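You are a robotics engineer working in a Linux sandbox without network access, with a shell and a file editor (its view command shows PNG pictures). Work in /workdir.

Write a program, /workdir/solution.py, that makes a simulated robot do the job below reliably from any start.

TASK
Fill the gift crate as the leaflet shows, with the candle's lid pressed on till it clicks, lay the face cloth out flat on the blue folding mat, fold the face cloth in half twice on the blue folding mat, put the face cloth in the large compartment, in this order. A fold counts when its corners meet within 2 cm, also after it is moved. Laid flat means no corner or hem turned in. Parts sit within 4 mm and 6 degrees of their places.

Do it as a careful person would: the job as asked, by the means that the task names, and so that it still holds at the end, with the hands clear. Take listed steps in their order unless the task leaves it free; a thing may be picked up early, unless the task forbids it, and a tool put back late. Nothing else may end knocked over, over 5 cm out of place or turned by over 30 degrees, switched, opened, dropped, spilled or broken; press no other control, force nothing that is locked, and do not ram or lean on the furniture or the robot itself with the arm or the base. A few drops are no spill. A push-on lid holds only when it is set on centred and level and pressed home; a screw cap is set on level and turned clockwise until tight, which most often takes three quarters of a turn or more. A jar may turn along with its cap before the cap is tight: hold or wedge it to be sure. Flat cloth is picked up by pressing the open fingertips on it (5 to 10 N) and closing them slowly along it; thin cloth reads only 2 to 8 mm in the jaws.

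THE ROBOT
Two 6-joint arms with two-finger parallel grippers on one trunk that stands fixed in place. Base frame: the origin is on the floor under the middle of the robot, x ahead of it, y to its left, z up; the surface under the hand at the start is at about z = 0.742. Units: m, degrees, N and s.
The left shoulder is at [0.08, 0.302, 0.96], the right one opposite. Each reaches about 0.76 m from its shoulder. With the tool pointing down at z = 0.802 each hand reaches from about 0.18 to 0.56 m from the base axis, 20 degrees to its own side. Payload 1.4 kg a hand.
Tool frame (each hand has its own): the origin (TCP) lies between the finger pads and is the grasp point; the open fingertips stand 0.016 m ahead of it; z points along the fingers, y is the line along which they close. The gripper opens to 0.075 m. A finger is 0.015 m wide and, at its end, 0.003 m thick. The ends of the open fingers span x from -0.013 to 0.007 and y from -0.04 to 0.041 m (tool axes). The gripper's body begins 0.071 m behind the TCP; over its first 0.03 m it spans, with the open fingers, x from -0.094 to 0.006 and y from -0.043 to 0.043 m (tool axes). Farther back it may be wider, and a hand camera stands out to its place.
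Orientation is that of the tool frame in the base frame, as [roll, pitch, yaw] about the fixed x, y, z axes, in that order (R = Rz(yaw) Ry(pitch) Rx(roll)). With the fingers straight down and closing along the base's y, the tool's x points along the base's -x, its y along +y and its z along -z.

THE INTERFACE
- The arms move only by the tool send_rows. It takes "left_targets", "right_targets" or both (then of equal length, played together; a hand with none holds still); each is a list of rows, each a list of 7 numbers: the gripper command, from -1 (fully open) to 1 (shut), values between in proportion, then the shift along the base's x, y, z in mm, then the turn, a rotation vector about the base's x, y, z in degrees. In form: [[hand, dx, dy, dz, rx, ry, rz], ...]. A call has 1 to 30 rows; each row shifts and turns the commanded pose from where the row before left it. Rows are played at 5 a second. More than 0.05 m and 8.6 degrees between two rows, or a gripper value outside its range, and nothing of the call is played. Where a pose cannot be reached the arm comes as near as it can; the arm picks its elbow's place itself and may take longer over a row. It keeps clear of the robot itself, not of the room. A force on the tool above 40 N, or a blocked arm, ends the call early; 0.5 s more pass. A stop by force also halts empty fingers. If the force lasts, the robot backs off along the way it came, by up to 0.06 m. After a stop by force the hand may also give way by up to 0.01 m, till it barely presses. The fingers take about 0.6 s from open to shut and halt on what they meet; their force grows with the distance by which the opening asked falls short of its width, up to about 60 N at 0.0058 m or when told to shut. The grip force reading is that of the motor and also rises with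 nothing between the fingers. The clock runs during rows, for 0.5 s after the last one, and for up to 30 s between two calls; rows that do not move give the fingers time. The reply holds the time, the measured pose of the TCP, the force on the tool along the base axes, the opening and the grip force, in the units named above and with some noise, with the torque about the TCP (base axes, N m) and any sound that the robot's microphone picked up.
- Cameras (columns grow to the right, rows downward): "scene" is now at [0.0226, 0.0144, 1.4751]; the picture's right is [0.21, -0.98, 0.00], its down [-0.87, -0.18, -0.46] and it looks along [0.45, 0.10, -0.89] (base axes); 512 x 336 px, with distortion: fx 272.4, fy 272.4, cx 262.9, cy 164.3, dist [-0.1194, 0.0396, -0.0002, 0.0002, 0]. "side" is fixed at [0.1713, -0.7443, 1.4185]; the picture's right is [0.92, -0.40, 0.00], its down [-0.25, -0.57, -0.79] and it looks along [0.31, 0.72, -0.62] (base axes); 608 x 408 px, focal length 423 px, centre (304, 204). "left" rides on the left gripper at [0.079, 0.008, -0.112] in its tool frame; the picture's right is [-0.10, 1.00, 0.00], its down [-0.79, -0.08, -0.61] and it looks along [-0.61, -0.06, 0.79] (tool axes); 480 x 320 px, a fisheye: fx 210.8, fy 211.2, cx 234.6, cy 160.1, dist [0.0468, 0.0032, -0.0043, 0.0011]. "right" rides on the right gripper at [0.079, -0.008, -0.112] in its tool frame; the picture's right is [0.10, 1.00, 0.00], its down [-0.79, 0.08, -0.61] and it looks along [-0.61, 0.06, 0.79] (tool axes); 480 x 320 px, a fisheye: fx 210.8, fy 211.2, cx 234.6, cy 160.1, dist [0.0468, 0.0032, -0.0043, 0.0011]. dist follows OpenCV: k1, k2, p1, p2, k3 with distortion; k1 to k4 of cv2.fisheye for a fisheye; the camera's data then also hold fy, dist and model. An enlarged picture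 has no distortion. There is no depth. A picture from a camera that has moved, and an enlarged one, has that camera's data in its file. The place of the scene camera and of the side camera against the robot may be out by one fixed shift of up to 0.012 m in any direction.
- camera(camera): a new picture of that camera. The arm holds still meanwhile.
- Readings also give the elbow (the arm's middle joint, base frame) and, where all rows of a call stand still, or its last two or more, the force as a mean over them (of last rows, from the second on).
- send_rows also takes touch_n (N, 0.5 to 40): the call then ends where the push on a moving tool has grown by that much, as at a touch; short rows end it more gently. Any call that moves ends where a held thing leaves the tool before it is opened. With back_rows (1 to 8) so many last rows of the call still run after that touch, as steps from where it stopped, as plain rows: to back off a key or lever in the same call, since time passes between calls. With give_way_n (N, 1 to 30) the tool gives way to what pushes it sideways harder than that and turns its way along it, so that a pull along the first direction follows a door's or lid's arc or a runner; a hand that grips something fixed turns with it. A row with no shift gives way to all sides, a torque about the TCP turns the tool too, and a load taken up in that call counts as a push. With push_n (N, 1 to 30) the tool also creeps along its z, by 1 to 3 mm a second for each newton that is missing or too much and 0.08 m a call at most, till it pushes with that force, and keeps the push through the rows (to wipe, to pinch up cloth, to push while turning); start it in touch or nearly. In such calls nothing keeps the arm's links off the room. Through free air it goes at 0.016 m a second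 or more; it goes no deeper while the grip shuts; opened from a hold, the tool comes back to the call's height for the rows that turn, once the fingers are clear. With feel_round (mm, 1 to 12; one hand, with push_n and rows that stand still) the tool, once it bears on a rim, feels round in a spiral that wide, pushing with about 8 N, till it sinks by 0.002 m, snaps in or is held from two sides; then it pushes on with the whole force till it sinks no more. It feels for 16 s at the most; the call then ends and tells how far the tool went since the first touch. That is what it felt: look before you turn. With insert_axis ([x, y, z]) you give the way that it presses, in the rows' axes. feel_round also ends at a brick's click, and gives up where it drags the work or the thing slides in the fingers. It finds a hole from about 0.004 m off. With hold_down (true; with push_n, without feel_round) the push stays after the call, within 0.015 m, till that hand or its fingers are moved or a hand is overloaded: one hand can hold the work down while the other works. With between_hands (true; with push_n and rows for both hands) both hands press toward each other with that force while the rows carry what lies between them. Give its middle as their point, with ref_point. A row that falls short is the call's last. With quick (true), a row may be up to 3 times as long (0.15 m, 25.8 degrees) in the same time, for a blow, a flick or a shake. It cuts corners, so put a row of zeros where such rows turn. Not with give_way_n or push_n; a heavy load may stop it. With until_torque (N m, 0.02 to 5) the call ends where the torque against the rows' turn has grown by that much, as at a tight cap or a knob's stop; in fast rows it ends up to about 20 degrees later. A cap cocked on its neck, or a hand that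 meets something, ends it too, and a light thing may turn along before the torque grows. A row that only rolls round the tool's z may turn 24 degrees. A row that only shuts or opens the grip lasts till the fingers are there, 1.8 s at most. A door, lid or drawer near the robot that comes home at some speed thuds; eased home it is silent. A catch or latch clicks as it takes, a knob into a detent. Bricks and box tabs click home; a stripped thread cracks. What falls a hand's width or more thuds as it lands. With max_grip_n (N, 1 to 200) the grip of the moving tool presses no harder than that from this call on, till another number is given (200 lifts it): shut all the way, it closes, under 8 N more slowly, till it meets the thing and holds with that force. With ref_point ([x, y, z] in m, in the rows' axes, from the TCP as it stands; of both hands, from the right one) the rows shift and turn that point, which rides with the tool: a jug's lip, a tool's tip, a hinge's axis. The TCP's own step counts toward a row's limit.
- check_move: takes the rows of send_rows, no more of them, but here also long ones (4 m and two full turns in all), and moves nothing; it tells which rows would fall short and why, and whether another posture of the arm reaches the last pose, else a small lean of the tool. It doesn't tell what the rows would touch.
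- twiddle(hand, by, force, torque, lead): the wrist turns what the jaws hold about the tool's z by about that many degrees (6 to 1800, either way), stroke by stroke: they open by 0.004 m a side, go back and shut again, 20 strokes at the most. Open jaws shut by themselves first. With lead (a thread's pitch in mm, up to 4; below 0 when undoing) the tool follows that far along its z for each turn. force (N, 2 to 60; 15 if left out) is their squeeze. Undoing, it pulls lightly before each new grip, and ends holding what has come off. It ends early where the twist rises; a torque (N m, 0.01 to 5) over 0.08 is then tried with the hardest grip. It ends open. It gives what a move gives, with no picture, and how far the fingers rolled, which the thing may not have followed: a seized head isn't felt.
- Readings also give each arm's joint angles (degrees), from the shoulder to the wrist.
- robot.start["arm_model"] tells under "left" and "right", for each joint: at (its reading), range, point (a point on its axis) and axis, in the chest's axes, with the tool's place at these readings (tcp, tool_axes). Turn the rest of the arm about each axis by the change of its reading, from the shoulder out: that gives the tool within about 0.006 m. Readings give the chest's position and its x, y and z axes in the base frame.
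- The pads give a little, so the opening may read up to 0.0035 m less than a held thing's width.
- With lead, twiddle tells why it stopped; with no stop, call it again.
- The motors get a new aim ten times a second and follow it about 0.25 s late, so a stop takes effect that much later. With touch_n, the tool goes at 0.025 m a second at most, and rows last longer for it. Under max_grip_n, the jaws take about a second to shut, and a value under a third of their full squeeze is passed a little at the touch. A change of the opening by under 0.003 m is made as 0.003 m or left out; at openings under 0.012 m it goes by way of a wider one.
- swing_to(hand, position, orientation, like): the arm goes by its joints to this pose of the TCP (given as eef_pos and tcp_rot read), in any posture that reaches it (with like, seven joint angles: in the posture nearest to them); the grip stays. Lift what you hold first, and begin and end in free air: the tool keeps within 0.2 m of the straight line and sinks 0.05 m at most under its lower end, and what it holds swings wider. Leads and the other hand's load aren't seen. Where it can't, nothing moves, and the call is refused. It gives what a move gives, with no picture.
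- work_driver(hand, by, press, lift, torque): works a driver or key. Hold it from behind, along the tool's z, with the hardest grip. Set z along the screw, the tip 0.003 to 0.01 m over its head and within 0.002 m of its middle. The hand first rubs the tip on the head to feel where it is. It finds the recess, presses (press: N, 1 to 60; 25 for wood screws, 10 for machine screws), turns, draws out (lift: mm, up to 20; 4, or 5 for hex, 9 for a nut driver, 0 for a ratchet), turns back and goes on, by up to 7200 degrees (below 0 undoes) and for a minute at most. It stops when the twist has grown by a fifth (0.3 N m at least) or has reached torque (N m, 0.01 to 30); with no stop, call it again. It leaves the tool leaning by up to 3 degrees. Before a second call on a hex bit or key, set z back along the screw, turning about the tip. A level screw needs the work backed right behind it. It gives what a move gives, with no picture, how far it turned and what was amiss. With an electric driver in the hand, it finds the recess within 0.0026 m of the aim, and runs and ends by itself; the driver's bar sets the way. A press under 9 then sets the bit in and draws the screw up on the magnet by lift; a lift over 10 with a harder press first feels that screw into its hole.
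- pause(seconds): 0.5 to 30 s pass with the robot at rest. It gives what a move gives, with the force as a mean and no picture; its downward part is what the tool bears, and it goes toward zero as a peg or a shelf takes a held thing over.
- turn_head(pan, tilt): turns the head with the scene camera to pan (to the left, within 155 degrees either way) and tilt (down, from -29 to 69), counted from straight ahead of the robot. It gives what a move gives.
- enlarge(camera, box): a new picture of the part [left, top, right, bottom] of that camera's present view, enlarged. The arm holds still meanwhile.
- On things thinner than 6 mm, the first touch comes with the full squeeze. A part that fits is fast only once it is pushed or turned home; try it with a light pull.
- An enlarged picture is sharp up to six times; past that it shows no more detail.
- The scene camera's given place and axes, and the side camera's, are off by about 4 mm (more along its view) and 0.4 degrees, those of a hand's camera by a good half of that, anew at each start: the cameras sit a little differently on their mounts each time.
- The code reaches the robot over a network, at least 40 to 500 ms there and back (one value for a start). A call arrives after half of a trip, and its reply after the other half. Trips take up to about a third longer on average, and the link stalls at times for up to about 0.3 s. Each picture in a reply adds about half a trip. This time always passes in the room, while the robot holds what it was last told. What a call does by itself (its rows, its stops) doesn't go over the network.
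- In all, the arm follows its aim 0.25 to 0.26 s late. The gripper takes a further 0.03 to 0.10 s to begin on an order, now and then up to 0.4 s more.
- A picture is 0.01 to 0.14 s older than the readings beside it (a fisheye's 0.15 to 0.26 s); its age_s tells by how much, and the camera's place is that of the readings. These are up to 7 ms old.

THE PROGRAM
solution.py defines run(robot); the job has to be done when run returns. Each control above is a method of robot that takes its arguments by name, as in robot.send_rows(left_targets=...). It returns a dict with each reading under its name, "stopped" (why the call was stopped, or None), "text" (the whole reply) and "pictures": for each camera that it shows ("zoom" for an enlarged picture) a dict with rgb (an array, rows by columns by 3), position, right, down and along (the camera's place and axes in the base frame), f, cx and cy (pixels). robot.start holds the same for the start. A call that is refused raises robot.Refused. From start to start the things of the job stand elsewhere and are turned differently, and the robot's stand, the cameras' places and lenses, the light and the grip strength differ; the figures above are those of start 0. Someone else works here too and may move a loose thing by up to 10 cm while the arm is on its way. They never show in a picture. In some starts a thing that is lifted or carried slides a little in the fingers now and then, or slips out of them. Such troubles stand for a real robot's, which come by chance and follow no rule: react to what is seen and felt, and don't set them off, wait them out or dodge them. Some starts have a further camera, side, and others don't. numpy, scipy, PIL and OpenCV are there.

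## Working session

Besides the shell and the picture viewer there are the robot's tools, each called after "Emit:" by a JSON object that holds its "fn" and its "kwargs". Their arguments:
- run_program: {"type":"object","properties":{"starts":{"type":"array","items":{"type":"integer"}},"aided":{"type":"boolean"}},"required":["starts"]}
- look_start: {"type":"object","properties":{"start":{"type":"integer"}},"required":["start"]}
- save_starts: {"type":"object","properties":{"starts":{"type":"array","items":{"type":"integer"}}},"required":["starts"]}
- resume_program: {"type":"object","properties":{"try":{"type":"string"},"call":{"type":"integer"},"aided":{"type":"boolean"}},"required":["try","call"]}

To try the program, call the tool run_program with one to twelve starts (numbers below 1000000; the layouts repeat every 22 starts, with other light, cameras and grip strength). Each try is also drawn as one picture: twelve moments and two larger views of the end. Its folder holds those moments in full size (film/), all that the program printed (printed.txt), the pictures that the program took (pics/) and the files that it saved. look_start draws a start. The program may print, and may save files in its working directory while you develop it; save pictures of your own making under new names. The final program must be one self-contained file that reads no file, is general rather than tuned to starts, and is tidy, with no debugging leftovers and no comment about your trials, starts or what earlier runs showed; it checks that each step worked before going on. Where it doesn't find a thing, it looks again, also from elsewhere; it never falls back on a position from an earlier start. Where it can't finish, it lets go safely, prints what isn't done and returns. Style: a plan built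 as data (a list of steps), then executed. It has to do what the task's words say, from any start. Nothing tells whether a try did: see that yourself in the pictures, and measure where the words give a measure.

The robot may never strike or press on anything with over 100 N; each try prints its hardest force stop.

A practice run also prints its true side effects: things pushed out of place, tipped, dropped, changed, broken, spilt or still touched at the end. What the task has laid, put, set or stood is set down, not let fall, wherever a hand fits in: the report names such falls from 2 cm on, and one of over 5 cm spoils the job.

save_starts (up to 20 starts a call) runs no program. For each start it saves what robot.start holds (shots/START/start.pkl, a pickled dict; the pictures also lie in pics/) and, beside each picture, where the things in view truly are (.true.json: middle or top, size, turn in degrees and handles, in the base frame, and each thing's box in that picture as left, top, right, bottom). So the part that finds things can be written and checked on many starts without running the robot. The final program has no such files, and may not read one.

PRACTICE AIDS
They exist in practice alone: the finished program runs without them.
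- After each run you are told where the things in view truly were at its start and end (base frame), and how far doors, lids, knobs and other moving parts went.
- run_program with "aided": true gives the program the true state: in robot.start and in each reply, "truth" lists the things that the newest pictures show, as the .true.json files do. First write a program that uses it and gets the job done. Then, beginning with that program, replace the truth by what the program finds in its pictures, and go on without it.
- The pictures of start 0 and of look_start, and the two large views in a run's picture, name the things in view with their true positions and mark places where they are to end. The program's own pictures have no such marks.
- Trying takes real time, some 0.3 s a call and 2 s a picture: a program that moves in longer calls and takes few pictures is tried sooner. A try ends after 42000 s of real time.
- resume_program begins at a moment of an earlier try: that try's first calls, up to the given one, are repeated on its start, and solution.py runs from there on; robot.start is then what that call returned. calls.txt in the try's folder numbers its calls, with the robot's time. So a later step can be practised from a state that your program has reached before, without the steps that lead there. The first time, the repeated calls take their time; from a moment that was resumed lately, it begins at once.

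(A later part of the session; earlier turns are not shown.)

```bash
cd /workdir && cat src/d_rig.py && cat src/e_plan.py
```

```text
# ---------------------------------------------------------------- the robot

FULL_OPENING = 0.075

# how far friction keeps each motor behind its command, and how far the play in its gears keeps the link behind that
FRICTION_LAG = np.radians([0.07, 0.3, 0.22, 0.62, 0.45, 0.55])
GEAR_PLAY = np.radians([0.14, 0.11, 0.06, 0.05, 0.10, 0.09])


def read_pose(reply, hand):
    roll, pitch, yaw = reply[hand + "_tcp_rot"]
    return Pose(reply[hand + "_eef_pos"], about(UP, yaw) @ about(EY, pitch) @ about(EX, roll))


class Arm:
    """One arm: its readings, its standing command, its load, and the map from readings to true poses.

    The map has zero errors of the joints, sag of the pitch joints under the hand's weight,
    a shift of the arm's base, and the seat of the hand camera.
    """

    PRIOR = np.r_[np.radians([0.7, 0.7, 0.7, 4, 1.5, 4]), 0.01, 0.01, 0.04,
                  [0.015] * 3, [0.004] * 3, np.radians([0.3] * 3)]
    USUAL = np.r_[np.zeros(8), 0.055, np.zeros(9)]

    def __init__(self, hand, start):
        self.hand = hand
        self.chain = Chain(start["arm_model"][hand], np.array(start["chest position"]))
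        self.update(start)
        self.sense = np.zeros(6, int)
        self.lags = np.outer([0, 1, -1], FRICTION_LAG)
        self.restart(self.reading, adrift=False)
        self.width = FULL_OPENING
        self.load = self.held = None
        self.lens = View(start["pictures"][hand])
        self.nominal_mount = self.reading.inv() @ self.lens.reported
        self.errors = self.USUAL.copy()
        self.sightings = []

    def update(self, reply):
        self.reading = read_pose(reply, self.hand)
        self.opening = reply[self.hand + "_opening"]
        self.force = np.array(reply.get(self.hand + "_mean force", reply[self.hand + "_wrist_force"]))

    def restart(self, command, adrift):
        """Takes the robot's standing command to be this pose; adrift, that is only roughly so."""
        self.command, self.adrift = command, adrift
        self.wanted = self.chain.inverse(command)[0] - self.sense * GEAR_PLAY

    def _bend(self, q, errors):
        pose, points, axes = self.chain.frames(q)
        levers = np.cross(axes[1:4], pose((-0.04, 0, -0.13)) - points[1:4]) @ -UP
        return errors[:6] + np.r_[0, errors[6:9] * (levers - (0.35, 0.25, 0.07)), 0, 0]

    def _true(self, q, errors):
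        return self.chain.forward(q + self._bend(q, errors)).shifted(errors[9:12])

    def pose_at(self, q):
        """The true pose of the tool at these joint angles."""
        return self._true(q, self.errors)

    def joints_for(self, pose):
        """Joint angles that bring the tool truly to the pose, or near it, and the margin left in degrees."""
        q, margin = self.chain.inverse(pose.shifted(-self.errors[9:12]), self.errors[:6])
        return self.chain.clip(q + self.errors[:6] - self._bend(q, self.errors)), margin

    def margin(self, poses):
        return self.chain.inverse(poses.shifted(-self.errors[9:12]), self.errors[:6])[1]

    @property
    def joints(self):
        return self.chain.inverse(self.reading)[0] - self.sense * GEAR_PLAY

    @property
    def lag(self):
        return self.chain.inverse(self.command)[0] - self.chain.inverse(self.reading)[0]

    @property
    def pose(self):
        return self.pose_at(self.joints)

    @property
    def aim(self):
        return self.pose_at(self.wanted)

    @property
    def camera(self):
        return self.pose @ self.nominal_mount.nudged(self.errors[12:])

    def learn(self, camera):
        """Refits the map with the camera's true pose at the present readings."""
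        self.sightings.append((self.joints, camera))
        noise = np.repeat([0.0004, np.radians(0.09)], 3)

        def misfit(errors):
            back = self.nominal_mount.nudged(errors[12:]).inv()
            return np.concatenate([self._true(q, errors).twist_to(seen @ back) / noise for q, seen in self.sightings])

        self.errors = solve(misfit, self.PRIOR, self.errors, spread=6.0, rounds=3, usual=self.USUAL)

    def commands_for(self, poses):
        """Commands that take the tool through the true poses: each joint's leads it by its friction and play."""
        commands, reached = [], self.joints
        for pose in poses:
            self.wanted = self.joints_for(pose)[0]
            step = self.wanted - reached
            moving = (step * self.sense > 0) | (np.abs(step) > 0.2 * (FRICTION_LAG + GEAR_PLAY))
            self.sense = np.where(moving, np.sign(step), self.sense).astype(int)
            reached = np.where(moving, self.wanted, reached)
            lead = self.lags[self.sense, range(6)] + self.sense * GEAR_PLAY
            commands.append(self.chain.forward(self.chain.clip(self.wanted + lead)))
        return commands


class Rig:
    """Moves the arms to true poses and takes pictures with known camera poses."""

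    def __init__(self, robot):
        self.robot = robot
        self.arms = {hand: Arm(hand, robot.start) for hand in HANDS}
        self.head = View(robot.start["pictures"]["scene"])
        self.head_seat = Pose()
        self.reply = robot.start
        self.gains = dict.fromkeys(("scene",) + HANDS, 1.0)

    def call(self, control, **arguments):
        try:
            reply = getattr(self.robot, control)(**arguments)
        except self.robot.Refused as refusal:
            raise Failed(f"the robot refused {control}: {refusal}") from None
        if "left_eef_pos" in reply:
            self.reply = reply
            for arm in self.arms.values():
                arm.update(reply)
        return reply

    def turn_head(self, pan, tilt):
        self.call("turn_head", pan=float(pan), tilt=float(tilt))
        self.head = self.look("scene")
        return self.head

    def balance(self, camera, view, table_points):
        gains = view.white_balance(table_points)
        view.tint(gains)
        self.gains[camera] = self.gains[camera] * gains

    def place_camera(self, camera, view):
        view.pose = view.reported @ self.head_seat if camera == "scene" else self.arms[camera].camera
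        return view

    def look(self, camera, at=None, margin=0.0):
        """A picture of the camera's whole view, or an enlarged one of the points `at` with a margin."""
        arm = self.arms.get(camera)
        if at is None:
            picture = self.call("camera", camera=camera)["pictures"][camera]
        else:
            lens, at = self.place_camera(camera, arm.lens if arm else self.head), np.atleast_2d(at)
            pixels, pad = lens.project(at), (margin * lens.focal[0] / norm(at - lens.pose.p))[:, None]
            low = np.clip((pixels - pad).min(0), 0, lens.size - 30)
            high = np.clip((pixels + pad).max(0), low + 30, lens.size)
            picture = self.call("enlarge", camera=camera, box=[int(x) for x in (*low, *high)])["pictures"]["zoom"]
        view = View(picture, self.gains[camera])
        if arm:
            arm.reading = view.reported @ arm.nominal_mount.inv()
        return self.place_camera(camera, view)

    def play(self, commands, rest=0, widths=None, **options):
        """Sends each hand through a list of motor poses, its jaws going evenly to `widths`, then rests some rows.

        Returns why it stopped early, if it did.
        """
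        rows = {}
        for hand, poses in commands.items():
            arm = self.arms[hand]
            ramp = np.linspace(arm.width, (widths or {}).get(hand, arm.width), len(poses) + 1)[1:]
            arm.width = (widths or {}).get(hand, arm.width)
            grips = np.clip(1 - 2 * np.r_[ramp, [arm.width] * rest] / FULL_OPENING, -1, 1)
            steps = [np.r_[(b.p - a.p) * 1000, np.degrees(rotvec(b.R @ a.R.T))]
                     for a, b in zip([arm.command] + poses, poses)] + [np.zeros(6)] * rest
            rows[hand + "_targets"] = np.c_[grips, steps]
        pieces = 1 + np.max([(norm(r[:, 1:4]) / 49, norm(r[:, 4:]) / 8.5) for r in rows.values()], (0, 1)).astype(int)
        rows = {key: np.repeat(np.c_[r[:, 0], r[:, 1:] / pieces[:, None]], pieces, 0).tolist() for key, r in rows.items()}
        for first in range(0, pieces.sum(), 30):
            reply = self.call("send_rows", **{key: r[first:first + 30] for key, r in rows.items()}, **options)
            stopped = reply["stopped"] or ("out of reach" if "out of reach" in reply["text"] else None)
            if stopped or "push_n" in options:
                for hand in commands:
                    self.arms[hand].restart(self.arms[hand].reading, adrift=True)
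                return stopped
        for hand, poses in commands.items():
            if poses:
                self.arms[hand].command = poses[-1]
        return None

    def move(self, paths, speed=0.23, rest=0, rows=1, **options):
        """Moves the hands together through their lists of true poses; returns why it stopped early, if it did."""
        paths = {hand: [self.arms[hand].aim] + (path if isinstance(path, list) else [path])
                 for hand, path in paths.items()}
        poses = {hand: [] for hand in paths}
        for leg in range(1, max(len(path) for path in paths.values())):
            ends = {hand: (path[min(leg - 1, len(path) - 1)], path[min(leg, len(path) - 1)])
                    for hand, path in paths.items()}
            count = int(np.ceil(max(max(norm(b.p - a.p) / (0.2 * speed), a.angle_to(b) / 8, rows)
                                    for a, b in ends.values())))
            for hand, (a, b) in ends.items():
                poses[hand] += [a.toward(b, i / count) for i in range(1, count + 1)]
        return self.play({hand: self.arms[hand].commands_for(poses[hand]) for hand in paths}, rest, **options)

    def come_to_rest(self, arm):
        """In free air, waits for the joints to catch up, and notes how far friction keeps them behind."""
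        for _ in range(3):
            if (np.abs(arm.lag) < FRICTION_LAG + 0.009).all():
                arm.lags[arm.sense, range(6)] += 0.3 * (arm.lag - arm.lags[arm.sense, range(6)])
                return
            self.call("pause", seconds=0.5)

    def guide(self, arm, path, speed=0.1, **options):
        """Moves one hand, which must not be stopped on its way."""
        stopped = self.move({arm.hand: path}, speed, **options)
        if stopped:
            raise Failed(f"the {arm.hand} hand was stopped: {stopped}")

    def take_bearings(self, arm):
        """In free air, fixes a standing command that a stop or a push has left unknown."""
        if arm.adrift:
            hand, before = arm.hand, self.reply
            self.call("swing_to", hand=hand, position=before[hand + "_eef_pos"], orientation=before[hand + "_tcp_rot"],
                      like=before[hand + "_joint angles"])
            arm.restart(read_pose(before, hand), adrift=False)

    def grip(self, widths, rows=1, **options):
        return self.play({hand: [] for hand in widths}, rows, widths, **options)


# ---------------------------------------------------------------- planning

TIP = np.array([0.003, 0.0, 0.0145])

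# sections of a finger in the tool's axes, in millimetres: z, front x, back x, thickness
FINGER = ((14.5, 6, -3, 2.5), (9, 7, -8.5, 4), (4, 7, -13, 5), (-3, 7, -20, 6), (-11, 7, -27, 8),
          (-20, 9, -36, 11), (-30, 11, -46, 17), (-40, 14, -60, 24), (-55, 18, -88, 31))


def hand_balls(hand):
    """Balls that cover the shut hand: their centres, their radii, and how they move as the jaws open."""
    balls = [(x, side * thick / 2, z, thick / 2, side / 2) for z, front, back, thick in FINGER
             for x in np.linspace(back + thick / 2.5, front - thick / 2.5, 5) for side in (-1, 1)]
    balls += [(-44 + 40 * np.cos(angle), 38 * np.sin(angle), -81, 10, 0) for angle in np.arange(14) * np.pi / 7]
    balls += [(-44, 0, z, 34, 0) for z in (-105, -145, -185)] + [(x, 0, -126, 9, 0) for x in (10, 35, 60)]
    balls += [(84, y - 8 * SIDE[hand], -124, 15, 0) for y in (-7, 7)]
    balls = np.array(balls, float)
    centres = balls[:, :3] / 1000
    return centres, balls[:, 3] / 1000 + 0.025 * np.maximum(norm(centres) - 0.03, 0), balls[:, 4:] * EY


HAND_BALLS = {hand: hand_balls(hand) for hand in HANDS}


def gaps_to(things, points, radii):
    """How far each ball is from the nearest of the things, up to 0.03."""
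    radii = np.broadcast_to(radii, points.shape[:-1])
    gaps = np.full(radii.shape, 0.03)
    for thing in things:
        near = (np.abs(thing.pose.local(points) - thing.middle) - thing.half).max(-1) < radii + 0.03
        gaps[near] = np.minimum(gaps[near], thing.distance(points[near]) - radii[near])
    return gaps


def hand_clearance(hand, poses, widths, things):
    """For each tool pose, the least gap of the fingers to the things, and of the rest of the hand also to the table."""
    centres, radii, opens = HAND_BALLS[hand]
    points = poses(centres + np.reshape(widths, (-1, 1, 1)) * opens)
    gaps, ends = gaps_to(things, points, radii), centres[:, 2] > -0.025
    return gaps[:, ends].min(1), np.minimum(gaps, points[..., 2] - radii - MAT_Z)[:, ~ends].min(1)


def awkwardness(arm, poses, widths, things, rise):
    """A cost for each tool pose: infinite where the arm can't hold it and rise from it, or the hand has no room."""
    margin = np.minimum(arm.margin(poses), arm.margin(poses.raised(rise)))
    costs, fine = np.full(len(margin), np.inf), margin > 0.3
    if fine.any():
        poses = poses[fine]
        fingers, body = hand_clearance(arm.hand, poses, np.broadcast_to(widths, fine.shape)[fine], things)
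        twist = np.abs(arm.chain.inverse(poses)[0] - arm.chain.limits.mean(1))[:, 4:].sum(1)
        costs[fine] = np.where((fingers > -0.001) & (body > -0.002), 0, np.inf) + 0.25 * twist ** 2 + (
            3 * np.exp(-margin[fine] / 4) + 4 * np.exp(-fingers / 0.002) + 6 * np.exp(-body / 0.006))
    return costs


def fingertips_at(point, heading, tilt, roll=0.0):
    """The tool's pose with the fingertips at the point, set forward so that the pads bear right above it."""
    axes = attitude(heading, tilt, roll)
    return Pose(point + 0.00019 * (tilt - 21) * direction(heading) - axes @ TIP, axes)


@dataclass
class Hold:
    """The tool's pose in a part's frame, the width between the jaws, and how much wider they may open."""
    tool: Pose
    width: float
    spare: float
    cost: float


def hold_at(point, heading, tilt, width, spare, cost):
    """A hold from lengths in millimetres."""
    return Hold(fingertips_at(np.array(point) / 1000, heading, tilt), width / 1000, spare / 1000,
                cost + ((tilt - 15) / 40) ** 2)


# where round parts may be taken: height of the fingertips, width there, and a cost for a poor grip
GRIPS = {"shower gel": ((70.5, 18.6, 0.6), (46, 28, 0), (36, 28, 0.3)),
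         "lotion": ((70.5, 18.6, 0.6), (46, 28, 0), (36, 28, 0.3)),
         "lip balm": ((58, 18, 0.6), (50, 18, 0), (36, 18, 0.3)),
         "bath salts": ((53, 34, 0.8), (47, 34, 0), (34, 34, 0.3)),
         "candle": ((38, 35.2, 3), (28, 38, 0.6), (24, 38, 0)),
         "lid": ((6.5, 39.2, 1.5), (4, 39.2, 0))}

# where shut fingertips take hold of a part to slide it over the table, and how far it may be slid
HOOKS = {"crate": ([(-0.122, 0, 0.030)], 0.040),
         "insert": ([(x / 1000, 0, 0.020) for x, radius in HOLES.values() if radius > 12], 0.12),
         "lid": ([(0, 0, 0.011)], 0.09)}


def holds_of(part):
    """The ways to hold the part, and the turns that leave it looking the same."""
    tilts = range(-10, 71, 5)
    if part.round:
        tilts = range(-60, 91, 10) if part.pose.lean > 45 else tilts
        holds = [hold_at((0, 0, z), 0, tilt, width, 16, cost) for z, width, cost in GRIPS[part.name] for tilt in tilts]
        return holds, range(0, 360, 10)
    if part.name == "divider":
        return [hold_at((x, 0, 34), 0, tilt, 6, 22, ((x + 35) / 15) ** 2)
                for x in range(-50, 41, 15) for tilt in range(-40, 51, 10)], (0, 180)
    webs = ((-56.4, 12, 1.5), (-8, 32, 0), (46.4, 11, 1))
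    return ([hold_at((x, 0, 16), heading, tilt, width, 14, cost)
             for x, width, cost in webs for heading in (-90, 90) for tilt in range(0, 46, 5)]
            + [hold_at((x, 0, 12), heading, tilt, 52, 18, (x / 70) ** 2)
               for x in range(-75, 76, 25) for heading in (0, 180) for tilt in range(0, 56, 5)]), (0,)


@dataclass
class Carry:
    """One carry of a part: the arm, its hold, the tool's pose in the part's frame, and where the part goes."""
    arm: Arm
    hold: Hold
    grip: Pose
    place: Pose
    final: bool


class Planner:
    """Rates the ways to take and place one part among the other things."""

    def __init__(self, part, arms, things):
        self.part, self.arms, self.things = part, arms, things
        self.holds, turns = holds_of(part)
        self.grips = (stack([level((0, 0, 0), turn) for turn in turns] * len(self.holds))
                      @ stack([hold.tool for hold in self.holds for _ in turns]))
        self.widths, self.spares, self.costs = np.repeat(
            [(hold.width, hold.spare, hold.cost / 2) for hold in self.holds], len(turns), 0).T

    def rate(self, hand, pose, entry=None):
        """For each hold, the least cost and the grip that has it, with the part at the pose.

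        A pose in a seat comes with the pose from which the part enters it.
        """
        arm, tools = self.arms[hand], pose @ self.grips
        if entry is None:
            costs = self.costs + awkwardness(arm, tools, self.widths + self.spares, self.things, 0.02)
        else:
            costs = (self.costs + awkwardness(arm, tools, self.widths + 0.004, self.things, 0)
                     + awkwardness(arm, entry @ self.grips, self.widths, self.things, 0.012))
        costs[np.abs(tools.R[:, 2, 1]) > 0.12] = np.inf
        costs = costs.reshape(len(self.holds), -1)
        return costs.min(1), self.grips[np.arange(len(costs)) * costs.shape[1] + costs.argmin(1)]

    def cost_to_take(self, pose):
        return min(self.rate(hand, pose)[0].min() for hand in HANDS)

    def carry(self, goal, entry, stages):
        """The first carry on the cheapest way to the goal, or None. The part may be retaken at the stages."""
        poses = [self.part.pose] + stages
        rated = [{hand: self.rate(hand, pose) for hand in HANDS} for pose in poses]
        seat = self.rate("right", goal, entry)
        best = [(np.inf, None)] * len(poses)
        for i in list(range(len(poses))) * 2 + [0]:
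            ends = [(hand, poses[j], rated[j][hand], best[j][0] + 2)
                    for j in range(1, len(poses)) for hand in HANDS if j != i]
            for hand, pose, (costs, grips), onward in [("right", goal, seat, 0.0)] + ends:
                totals = rated[i][hand][0] + costs + onward
                k = totals.argmin()
                if totals[k] < best[i][0]:
                    grip = rated[i][hand][1][k]
                    place = pose @ grips[k] @ grip.inv()
                    best[i] = totals[k], Carry(self.arms[hand], self.holds[k], grip, place, pose is goal)
        return best[0][1]


def trail(part, hook, shift):
    """The poses that the part slides through when its hook is drawn by the shift."""
    pose, inertia = part.pose, (part.half[0] ** 2 + part.half[1] ** 2) / 4
    for _ in range(12):
        lever = at_height(pose(hook) - pose.p, 0)
        turn = np.cross(lever, shift / 12) / (inertia + lever @ lever)
        pose = Pose(pose.p + shift / 12 + lever - rotation(turn) @ lever, rotation(turn) @ pose.R)
        yield pose


def plan_slide(part, arms, things, cost_at):
    """The arm, first tool pose and shift that slide the part to where cost_at is low; None if nothing is gained."""
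    hooks, farthest = HOOKS.get(part.name, ([], 0))
    arm = min(arms.values(), key=lambda arm: norm(part.pose.p - arm.chain.base))
    room = min(0.006, gaps_to(things, part.pose(part.hull), 0).min())
    best, least = None, cost_at(part.pose) - 3
    for hook in hooks if least > 2 else []:
        out = bearing(part.pose(hook) - arm.chain.base)
        tools = stack([fingertips_at(part.pose(hook), out, tilt, roll)
                       for tilt in range(0, 66, 5) for roll in range(-90, 91, 45)])
        first = awkwardness(arm, tools, 0, things, 0.03)
        for way in map(direction, out + np.arange(90, 271, 22.5) if first.min() < np.inf else []):
            for step, pose in enumerate(trail(part, hook, farthest * way), 1):
                if gaps_to(things, pose(part.hull), 0).min() < room:
                    break
                if step % 3 == 0:
                    shift = way * farthest * step / 12
                    costs = first + sum(awkwardness(arm, tools.shifted(shift * s), 0, things, 0) for s in (0.5, 1))
                    total = costs.min() / 6 + step / 12 + cost_at(pose)
                    if total < least:
                        best, least = (arm, tools[costs.argmin()], shift, pose), total
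    return best


def plan_way(arm, target, things):
    """Tool poses, a row apart, of the lowest way to the target that keeps the hand and its load clear."""
    def between(a, b, stride):
        q_a, q_b = arm.joints_for(a)[0], arm.joints_for(b)[0]
        middle = arm.pose_at((q_a + q_b) / 2)
        length = max(max(norm(end.p - middle.p), end.angle_to(middle) / 175) for end in (a, b))
        return [arm.pose_at(q) for q in np.linspace(q_a, q_b, int(2 * length / stride + 1.95))]

    start, width = arm.aim, max(arm.opening, 0.06 * (arm.load is None))
    for lift in np.arange(0, 0.2, 0.015):
        a, b = (end.at_height(max(end.p[2], min(start.p[2], target.p[2]) + lift)) for end in (start, target))
        poses = stack(between(a, b, 0.015))
        gap = np.min(hand_clearance(arm.hand, poses, width, things))
        if arm.load:
            points = poses(arm.held(arm.load.hull))
            gap = min(gap, gaps_to(things, points, 0.004).min(), points[..., 2].min() - MAT_Z)
        if gap > 0.014 and poses.p[:, 2].min() > MAT_Z + 0.025:
            break
    return [pose for ends in ((start, a), (a, b), (b, target)) for pose in between(*ends, 0.04)[1:]]
```

```bash
cd /workdir && cat src/f_bench.py && cat src/g_crate.py
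```

```text
# ---------------------------------------------------------------- the workplace

PARKED = {hand: Pose((0.26, 0.50 * SIDE[hand], 0.95), attitude(0, 10)) for hand in HANDS}
HEAD_TILT = 54
SURE, LIKELY = 0.68, 0.5

# hand poses for calibration: offset from the mat's middle (y toward the hand's side), inward heading, tilt
CALIBRATION = (((-0.02, 0.16, 0.14), 40, 10), ((0.06, 0.16, 0.12), 0, 25), ((0.11, 0.16, 0.12), 35, 35),
               ((0.0, 0.15, 0.12), 95, 15), ((-0.07, 0.15, 0.12), 40, 25))


class Bench:
    """Knows what stands where on the table, and takes the hands about among it."""

    def __init__(self, robot):
        self.rig = Rig(robot)
        self.arms = self.rig.arms
        self.parts = make_parts()
        self.fixtures = {"holder": Part("holder", "", [box(45, 25, (0, 17))]),
                         "leaflet": Part("leaflet", "white", [box(3, 205, (0, 290))]),
                         "heap": Part("heap", "cloth", [cylinder(90, (0, 35)), cylinder(60, (0, 55))])}
        self.mat = None

    def things(self, *but):
        return [thing for thing in (*self.parts.values(), *self.fixtures.values())
                if thing.pose is not None and thing not in but]

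    def find_mat(self):
        """Finds the mat and fixes the head camera's seat by its grid. Returns points of bare table."""
        rig = self.rig
        rig.move(PARKED)
        table = CHART[100:350:10, 80:620:10].reshape(-1, 3) + TABLE_Z * UP
        for pan in (0, 15, -15):
            whole = rig.turn_head(pan, HEAD_TILT)
            rig.balance("scene", whole, table)
            rough = rough_mat(whole)
            if rough is None:
                continue
            view = rig.look("scene", rough([(x, y, 0) for x in (-0.18, 0.18) for y in (-0.19, 0.19)]))
            camera = locate_camera(view, rough, 0.015, 1.5)
            if camera is not None:
                seen = view.reported @ camera.inv() @ rough
                self.mat = level(view.on_plane(view.project(seen.p), MAT_Z), seen.yaw)
                rig.head_seat = view.reported.inv() @ self.mat @ rough.inv() @ camera
                self.note_fixtures(rig.place_camera("scene", whole))
                return table[whole.lookup(shrink(whole.mask("table"), 5), whole.project(table))]
        raise Failed("the folding mat is not to be seen")

    def note_fixtures(self, view):
        foot = leaflet_foot(view, self.mat)
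        self.fixtures["leaflet"].pose = foot and foot @ Pose(R=about(EY, 15))
        cloth = CHART[largest_blob(shrink(chart_of(view, view.mask("cloth"), TABLE_Z + 0.02), 5))]
        self.fixtures["heap"].pose = level(at_height(cloth.mean(0), TABLE_Z)) if len(cloth) else None

    def calibrate(self):
        """Ties the head camera and both arms to the mat's grid."""
        table = self.find_mat()
        for index, (offset, heading, tilt) in enumerate(CALIBRATION * 2):
            poses = {}
            for hand, arm in self.arms.items():
                pose = Pose(self.mat(np.multiply(offset, (1, SIDE[hand], 1 + index // 5 * 0.3))),
                            attitude(-heading * SIDE[hand], tilt))
                nearer = stack([pose.shifted(-0.01 * step * EX) for step in range(20)])
                poses[hand] = nearer[np.argmax(arm.margin(nearer) > 5)]
            self.rig.move(poses, rest=3)
            for hand, arm in self.arms.items():
                view = self.rig.look(hand)
                if index == 0:
                    self.rig.balance(hand, view, table)
                camera = locate_camera(view, self.mat)
                if camera is not None:
                    arm.learn(camera)
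            if index >= 4 and all(len(arm.sightings) >= 4 for arm in self.arms.values()):
                return
        raise Failed("the hand cameras can't make out the mat's grid")

    def travel(self, targets, widths=None, rest=0):
        """Takes the hands over everything to their targets; a hand with no target is parked."""
        paths = {}
        for hand, arm in self.arms.items():
            target = targets.get(hand, PARKED[hand])
            if hand in targets or norm(target.p - arm.aim.p) > 0.01:
                paths[hand] = plan_way(arm, target, self.things(arm.load))
        stopped = paths and self.rig.move(paths, widths=widths, rest=rest)
        if stopped:
            raise Failed(f"a hand was stopped on its way: {stopped}")

    def hover(self, arm, pose, width=None):
        """Takes the hand to the pose and lets it come to rest there."""
        self.travel({arm.hand: pose}, {arm.hand: arm.width if width is None else width}, rest=3)
        self.rig.come_to_rest(arm)

    def settle(self, part, pose):
        """Notes the part's pose; what is seated in it goes along."""
        for other in self.parts.values():
            if other.seated_in is part:
                self.settle(other, pose @ part.pose.inv() @ other.pose)
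        part.pose = pose

    def confirm(self, part, pose, leeway=None):
        """Whether a close look from the head shows the part near the pose; if so, notes where it is."""
        view = self.rig.look("scene", pose(part.hull), 0.035)
        leeway = doubt(5, 1, 0, 0 if part.round and pose.lean < 45 else 4) if leeway is None else leeway
        sighting = track(view, part, pose, leeway, self.things())
        if sighting.quality > LIKELY:
            self.settle(part, sighting.pose)
        return sighting.quality > LIKELY

    def tiles(self):
        return [self.rig.look("scene", self.mat([(0.12, y + 0.2, 0), (0.12, y - 0.2, 0), (0.36, y, 0.03), (-0.15, y, 0)]))
                for y in (0.38, 0, -0.38)]

    def outlooks(self):
        """Sets of pictures of the table: from the head, from the head turned to each side, and from the hands."""
        self.travel({})
        yield self.tiles()
        for hand, side in SIDE.items():
            self.travel({hand: Pose((0.36, 0.05 * side, 0.95), attitude(0, 20))})
            self.rig.turn_head(35 * side, HEAD_TILT)
            views = [self.rig.look("scene", (x, 0.58 * side, TABLE_Z), 0.16) for x in (0.35, 0.65)]
            self.rig.turn_head(0, HEAD_TILT)
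            yield views
        for heading in (-25, 25):
            self.travel({hand: Pose((0.5, 0.3 * side, 0.93), attitude(heading * side, 10)) for hand, side in SIDE.items()})
            views = [self.rig.look(hand) for hand in HANDS]
            self.travel({})
            yield views

    def find(self, part):
        """Looks for the part where it was, then all over the table, standing or fallen."""
        self.travel({})
        if part.pose is not None and self.confirm(part, part.pose):
            return
        for views in self.outlooks():
            for fallen in (False, True):
                sightings = [spot(view, part, self.things(), fallen) for view in views]
                for sighting in sorted(filter(None, sightings), key=lambda sighting: -sighting.quality):
                    if sighting.quality > LIKELY and self.confirm(part, sighting.pose):
                        return
        raise Failed(f"the {part.name} is not to be seen")

    def survey(self):
        """Brings the poses of the crate and the loose parts up to date, as far as they show from the head."""
        self.travel({})
        views = self.tiles()
        for part in self.parts.values():
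            if part.seated_in:
                continue
            best = max(filter(None, (spot(view, part, self.things()) for view in views)),
                       key=lambda sighting: sighting.quality, default=None)
            if best and best.quality > SURE:
                self.settle(part, best.pose)
            elif part.pose is None:
                self.find(part)
            if part.name == "divider":
                self.fixtures["holder"].pose = part.pose.at_height(TABLE_Z)


# ---------------------------------------------------------------- filling the crate

@dataclass
class Fit:
    """Where a part belongs in its host's frame, and how it goes in.

    It enters at a slant, in degrees, with its low edge set `back` from the side of the mouth that it then leans on.
    """
    host: str
    place: Pose
    depth: float
    slant: float
    back: float


FITS = {"divider": Fit("crate", level((0.066, 0, CRATE_FLOOR), 90), 0.040, 5, 0.002),
        "insert": Fit("crate", level((0.1022, 0, CRATE_FLOOR), -90), 0.040, 5, 0.004),
        "lid": Fit("candle", Pose((0, 0, 0.033)), 0.011, 10, -0.003),
        **{name: Fit("insert", Pose((x / 1000, 0, 0.012)), 0.014, 18, 0.0035) for name, (x, _) in HOLES.items()}}

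GRIP_FORCE = 40
LID_FORCE = 28


class Packer:
    """Puts the parts in their places. The right hand seats them; what it can't take as it lies goes by way of the mat."""

    def __init__(self, bench):
        self.bench, self.rig, self.parts = bench, bench.rig, bench.parts

    def pack(self, name):
        part, trouble = self.parts[name], None
        for _ in range(12):
            try:
                if trouble:
                    self.bench.find(self.parts["crate"])
                    self.bench.find(part)
                trouble = None
                if not self.is_home(part):
                    self.advance(part)
                if self.is_home(part):
                    part.seated_in = self.parts[FITS[name].host]
                    return
            except Failed as failure:
                trouble = failure
                print(f"{name}: {trouble}")
                self.free_hands()
        raise trouble or Failed(f"the {name} does not sit in its place")

    def goal(self, part):
        fit = FITS[part.name]
        return self.parts[fit.host].pose @ fit.place

    def entering(self, part, goal, low, ahead, dip, share=1.0):
        """The part at a share of its slant over its goal, its low edge so far ahead and so deep in the mouth."""
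        fit = FITS[part.name]
        turn, edge = about(np.cross(UP, low), share * fit.slant), low * part.half[0]
        return Pose(goal.p + (fit.depth - dip) * UP + ahead * low + edge - turn @ edge, turn @ goal.R)

    def is_home(self, part):
        off = self.goal(part).inv() @ part.pose
        turn = 0 if part.round else abs(wrap(off.yaw, 180 if part.name == "divider" else 360))
        return norm(off(part.middle) - part.middle) < 0.0045 and abs(off.p[2]) < 0.003 and max(off.lean, turn) < 6

    def stages(self, part):
        """Poses on a free spot of the mat that both hands reach well."""
        mat, things = self.bench.mat, self.bench.things(part)
        spots = mat([(x, y, 0) for x in np.arange(-0.11, 0.1, 0.02) for y in np.arange(-0.1, 0.1, 0.02)])
        room = np.min([thing.distance(spots + 0.01 * UP) for thing in things], 0)
        spot = spots[np.argmin(norm(spots[:, :2] - (0.37, 0)) - 3 * np.minimum(room, 0.11))]
        poses = [level(spot, yaw) for yaw in ([0] if part.round else range(0, 360, 60))]
        if part.round and part.pose.lean > 45:
            poses += [pose.shifted(spot - TABLE_Z * UP) for pose in resting_poses(part, True)[::4]]
        return poses

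    def advance(self, part):
        """Takes the part one stretch toward its place, or first slides what is out of reach nearer."""
        bench, fit, crate = self.bench, FITS[part.name], self.parts["crate"]
        planner = Planner(part, bench.arms, bench.things(part))
        if part.name == "divider":
            unhindered = Planner(part, bench.arms, [])
            if self.slide(crate, lambda pose: pose.angle_to(crate.pose) / 3
                          + unhindered.rate("right", pose @ fit.place, pose.raised(0.05) @ fit.place)[0].min()):
                return
        if self.slide(part, planner.cost_to_take):
            return
        goal = self.goal(part)
        entry = self.entering(part, goal, crate.pose.R[:, 0], 0, -0.01, part.round)
        carry = planner.carry(goal, entry, self.stages(part))
        if carry is None:
            raise Failed(f"there is no way to take the {part.name} as it lies")
        self.pick(part, carry)
        if carry.final:
            self.seat(carry.arm, self.parts[fit.host].pose.inv() @ carry.place)
        else:
            self.set_down(carry.arm, carry.place)

    def approach(self, arm, part, grip, width):
        """Brings the hand over the grip and finds the part anew with the hand's own camera."""
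        tool = part.pose @ grip
        centres, radii, _ = HAND_BALLS[arm.hand]
        rise = part.pose(part.hull)[:, 2].max() + 0.015 - (tool(centres)[:, 2] - radii).min()
        self.bench.hover(arm, tool.raised(max(rise, 0.03)), width)
        view = self.rig.look(arm.hand, part.pose(part.hull) if part.round else None, 0.02)
        upright = part.round and part.pose.lean < 45
        sighting = track(view, part, part.pose, doubt(4, 2, 0.3, 0 if upright else 2), self.bench.things())
        if sighting.quality < LIKELY:
            raise Failed(f"the {part.name} is no longer where it was")
        self.bench.settle(part, sighting.pose)
        tool = part.pose @ grip
        self.rig.guide(arm, [tool.raised(max(rise - 0.01, 0.02)), tool], rest=1)
        if norm(arm.pose.p - tool.p) > 0.0025:
            self.rig.guide(arm, tool, rest=1)
        if norm(arm.pose.p - tool.p) > 0.007:
            raise Failed(f"the hand did not get to the {part.name}")

    def slide(self, part, cost_at):
        """Draws the part over the table with shut fingertips, if that brings it into easier reach."""
        plan = plan_slide(part, self.bench.arms, self.bench.things(part), cost_at)
        if plan is None:
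            return False
        arm, tool, shift, end = plan
        self.approach(arm, part, part.pose.inv() @ tool, 0.0)
        drawn = arm.aim.shifted(shift + 0.006 * unit(shift))
        self.rig.guide(arm, [drawn, drawn.shifted(-0.006 * unit(shift)), drawn.shifted(0.035 * UP - 0.006 * unit(shift))], 0.07)
        self.bench.settle(part, end)
        self.bench.find(part)
        return True

    def pick(self, part, carry):
        arm, hold = carry.arm, carry.hold
        self.approach(arm, part, carry.grip, hold.width + hold.spare)
        self.rig.grip({arm.hand: 0.0}, max_grip_n=GRIP_FORCE)
        if not max(hold.width - 0.008, 0.0015) < arm.opening < hold.width + 0.004:
            raise Failed(f"the jaws did not close on the {part.name}")
        # the jaws centre the part and turn it square to themselves
        slack = (part.pose @ carry.grip).twist_to(arm.pose) * (1, 0, 1, 0, 1, 0)
        arm.load, arm.held = part, carry.grip.nudged(slack).inv()

    def measure_load(self, arm, view, leeway):
        """Finds how the load truly lies in the jaws. It can slide along the pads and turn about their normal."""
        part, axes = arm.load, arm.pose.R
        if arm.opening < 0.0015:
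            raise Failed(f"the {part.name} has slipped out of the jaws")
        guess = arm.pose @ arm.held
        swing = np.r_[np.cross(axes[:, 1], guess(part.middle) - arm.pose.p), axes[:, 1]] * np.radians(1.5)
        freedoms = np.array([np.r_[axes[:, 0], 0, 0, 0] / 1000, np.r_[axes[:, 2], 0, 0, 0] / 1000, swing])
        slack = doubt(0.8, 0.8, 0.5, 0 if part.round else 0.7)
        near, far = (track(view, part, guess, size ** 2 * freedoms.T @ freedoms + slack, self.bench.things())
                     for size in (leeway, 6))
        sighting = far if far.quality > near.quality + 0.12 else near
        if sighting.quality > 0.4:
            arm.held = arm.pose.inv() @ sighting.pose
        part.pose = arm.pose @ arm.held

    def look_at_load(self, arm, below):
        hull = (arm.pose @ arm.held)(arm.load.hull)
        around = below + np.array([(x, y, 0) for x in (-0.025, 0.025) for y in (-0.045, 0.045)])
        return self.rig.look(arm.hand, np.r_[hull, around] if arm.load.round else None, 0.01)

    def set_down(self, arm, place):
        self.bench.hover(arm, place.raised(0.02) @ arm.held.inv())
        self.measure_load(arm, self.look_at_load(arm, place.p), 1.5)
        self.rig.guide(arm, [place.raised(height) @ arm.held.inv() for height in (0.012, 0.003, -0.001)], 0.05, rest=1)
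        self.let_go(arm)

    def let_go(self, arm):
        """Opens the jaws as far as there is room, and rises clear of what they held."""
        part, tool = arm.load, arm.pose
        part.pose, arm.load = tool @ arm.held, None
        widths = np.minimum(arm.opening + np.array([0.016, 0.012, 0.009, 0.006]), FULL_OPENING)
        things = self.bench.things() if part.holes else self.bench.things(part)
        room = hand_clearance(arm.hand, stack([tool] * len(widths)), widths, things)[0]
        self.rig.grip({arm.hand: widths[np.argmax(np.minimum(room, 0.001))]})
        self.rig.guide(arm, tool.raised(part.pose(part.hull)[:, 2].max() + 0.01 - tool(TIP)[2]))

    def free_hands(self):
        """After a mishap: sets down what is still held, and lifts both hands clear."""
        self.rig.call("pause", seconds=0.5)
        for arm in self.bench.arms.values():
            if arm.load and arm.opening < 0.0015:
                arm.load.pose, arm.load = None, None
            if not arm.load and arm.width == 0:
                self.rig.grip({arm.hand: min(arm.opening + 0.012, FULL_OPENING)})
            if arm.pose.p[2] < 0.88:
                self.rig.move({arm.hand: arm.aim.raised(0.88 - arm.pose.p[2])}, 0.12)
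            self.rig.take_bearings(arm)
        for arm in self.bench.arms.values():
            if arm.load:
                places = stack([level(self.stages(arm.load)[0].p, yaw) for yaw in range(0, 360, 10)])
                costs = awkwardness(arm, places @ arm.held.inv(), arm.opening + 0.016, self.bench.things(arm.load), 0.02)
                self.set_down(arm, places[costs.argmin()])

    def measure_host(self, view, host, leeway):
        sighting = track(view, host, host.pose, doubt(leeway, leeway / 2, 0.2, 0 if host.round else leeway / 3),
                         self.bench.things())
        if sighting.quality > LIKELY:
            self.bench.settle(host, sighting.pose)
        return sighting.quality > LIKELY

    def seat(self, arm, place):
        """Lines the load up by eye over its place in the host's frame, and works it in from a slant."""
        part, fit, rig = arm.load, FITS[arm.load.name], self.rig
        host, rear = self.parts[fit.host], self.parts["crate"].pose.R[:, 0]
        goal = host.pose @ place
        low = rear if part.round else goal.R[:, 0] * (1 if arm.held.R[0, 0] > 0 else -1)

        def tool(ahead, dip, share):
            return self.entering(part, host.pose @ place, low, ahead * fit.back, dip, share) @ arm.held.inv()

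        self.bench.hover(arm, tool(-1, -0.018, 1))
        view = self.look_at_load(arm, goal.p + fit.depth * UP)
        self.measure_load(arm, view, 2)
        if not self.measure_host(view, host, 3):
            raise Failed(f"the {host.name} is no longer where it was")
        for attempt in range(6):
            if awkwardness(arm, stack([tool(0, fit.depth - 0.004, 0)]), arm.opening, self.bench.things(part), 0)[0] == np.inf:
                raise Failed(f"the {part.name} has shifted too far in the jaws")
            aside = 0.0005 * attempt * direction(137 * attempt)
            for _ in range(3):
                rig.guide(arm, tool(-1, -0.005, 1).shifted(aside), 0.06, rest=3)
                rig.come_to_rest(arm)
                view = self.look_at_load(arm, goal.p + fit.depth * UP)
                self.measure_load(arm, view, 0.7)
                self.measure_host(view, host, 1)
                if norm((arm.pose(arm.held.p) - tool(-1, -0.005, 1)(arm.held.p) - aside)[:2]) < 0.0015:
                    break
            dip = 0.0035 if part.round else 0.005
            way = [(-1, dip, 1), (0.4, dip + 0.002, 1), (0.6, dip + 0.002, 1), (0.6, dip + 0.0045, 0)]
            rig.guide(arm, [tool(*point).shifted(aside) for point in way], 0.04, rows=2, rest=1)
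            if arm.pose.p[2] < tool(0, 0.004, 0).p[2]:
                rig.guide(arm, tool(0.2, fit.depth + 0.0015, 0).shifted(0.0012 * rear), 0.05, rest=1)
                if self.has_gone_in(arm):
                    break
            rig.guide(arm, tool(0, -0.008, 0), 0.08, rest=1)
            self.measure_load(arm, self.look_at_load(arm, goal.p + fit.depth * UP), 2)
        else:
            raise Failed(f"the {part.name} did not go in")
        self.let_go(arm)
        if part.name == "lid":
            self.press_lid(arm)
        self.inspect(part)

    def has_gone_in(self, arm):
        part = arm.load
        goal, held = self.goal(part), arm.held
        self.measure_load(arm, self.look_at_load(arm, goal.p), 1)
        if not part.round:
            self.measure_load(arm, self.rig.look("scene", goal(part.hull), 0.035), 2)
        off = goal.inv() @ part.pose
        return off.p[2] < (0.009 if part.name == "lid" else 0.006) and off.lean < 6 and norm(off.p[:2]) < 0.006

    def press_lid(self, arm):
        """Presses on the middle of the lid with shut fingertips."""
        lid = self.parts["lid"]
        top = lid.pose(2 * lid.middle)
        out = bearing(top - arm.chain.base)
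        axes = [attitude(out, tilt, roll) for tilt in range(0, 41, 5) for roll in range(-90, 91, 30)]
        tools = stack([Pose(top - R @ TIP, R) for R in axes])
        tool = tools[np.argmin(awkwardness(arm, tools.raised(-0.008), 0, self.bench.things(lid, self.parts["candle"]), 0.03)
                               + 20 * tools.R[:, 2, 2])]
        self.bench.hover(arm, tool.raised(0.02), 0.0)
        self.rig.guide(arm, tool, 0.06)
        self.rig.look(arm.hand)
        self.rig.play({arm.hand: []}, 10, push_n=LID_FORCE, insert_axis=[0, 0, -1])
        self.rig.look(arm.hand)
        self.rig.move({arm.hand: tool.raised(0.05)}, 0.1)
        self.rig.take_bearings(arm)

    def inspect(self, part):
        """With the hands out of the way, finds how the part and all that it sits in truly lie."""
        bench = self.bench
        bench.travel({})
        nest = [part]
        while nest[0].name in FITS:
            nest.insert(0, self.parts[FITS[nest[0].name].host])
        for thing in nest:
            lean = 0 if thing.name == "crate" else 1.5
            if not bench.confirm(thing, thing.pose, doubt(2, lean, lean, 0 if thing.round else 1)):
                raise Failed(f"the {thing.name} is not seen in its place")
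```

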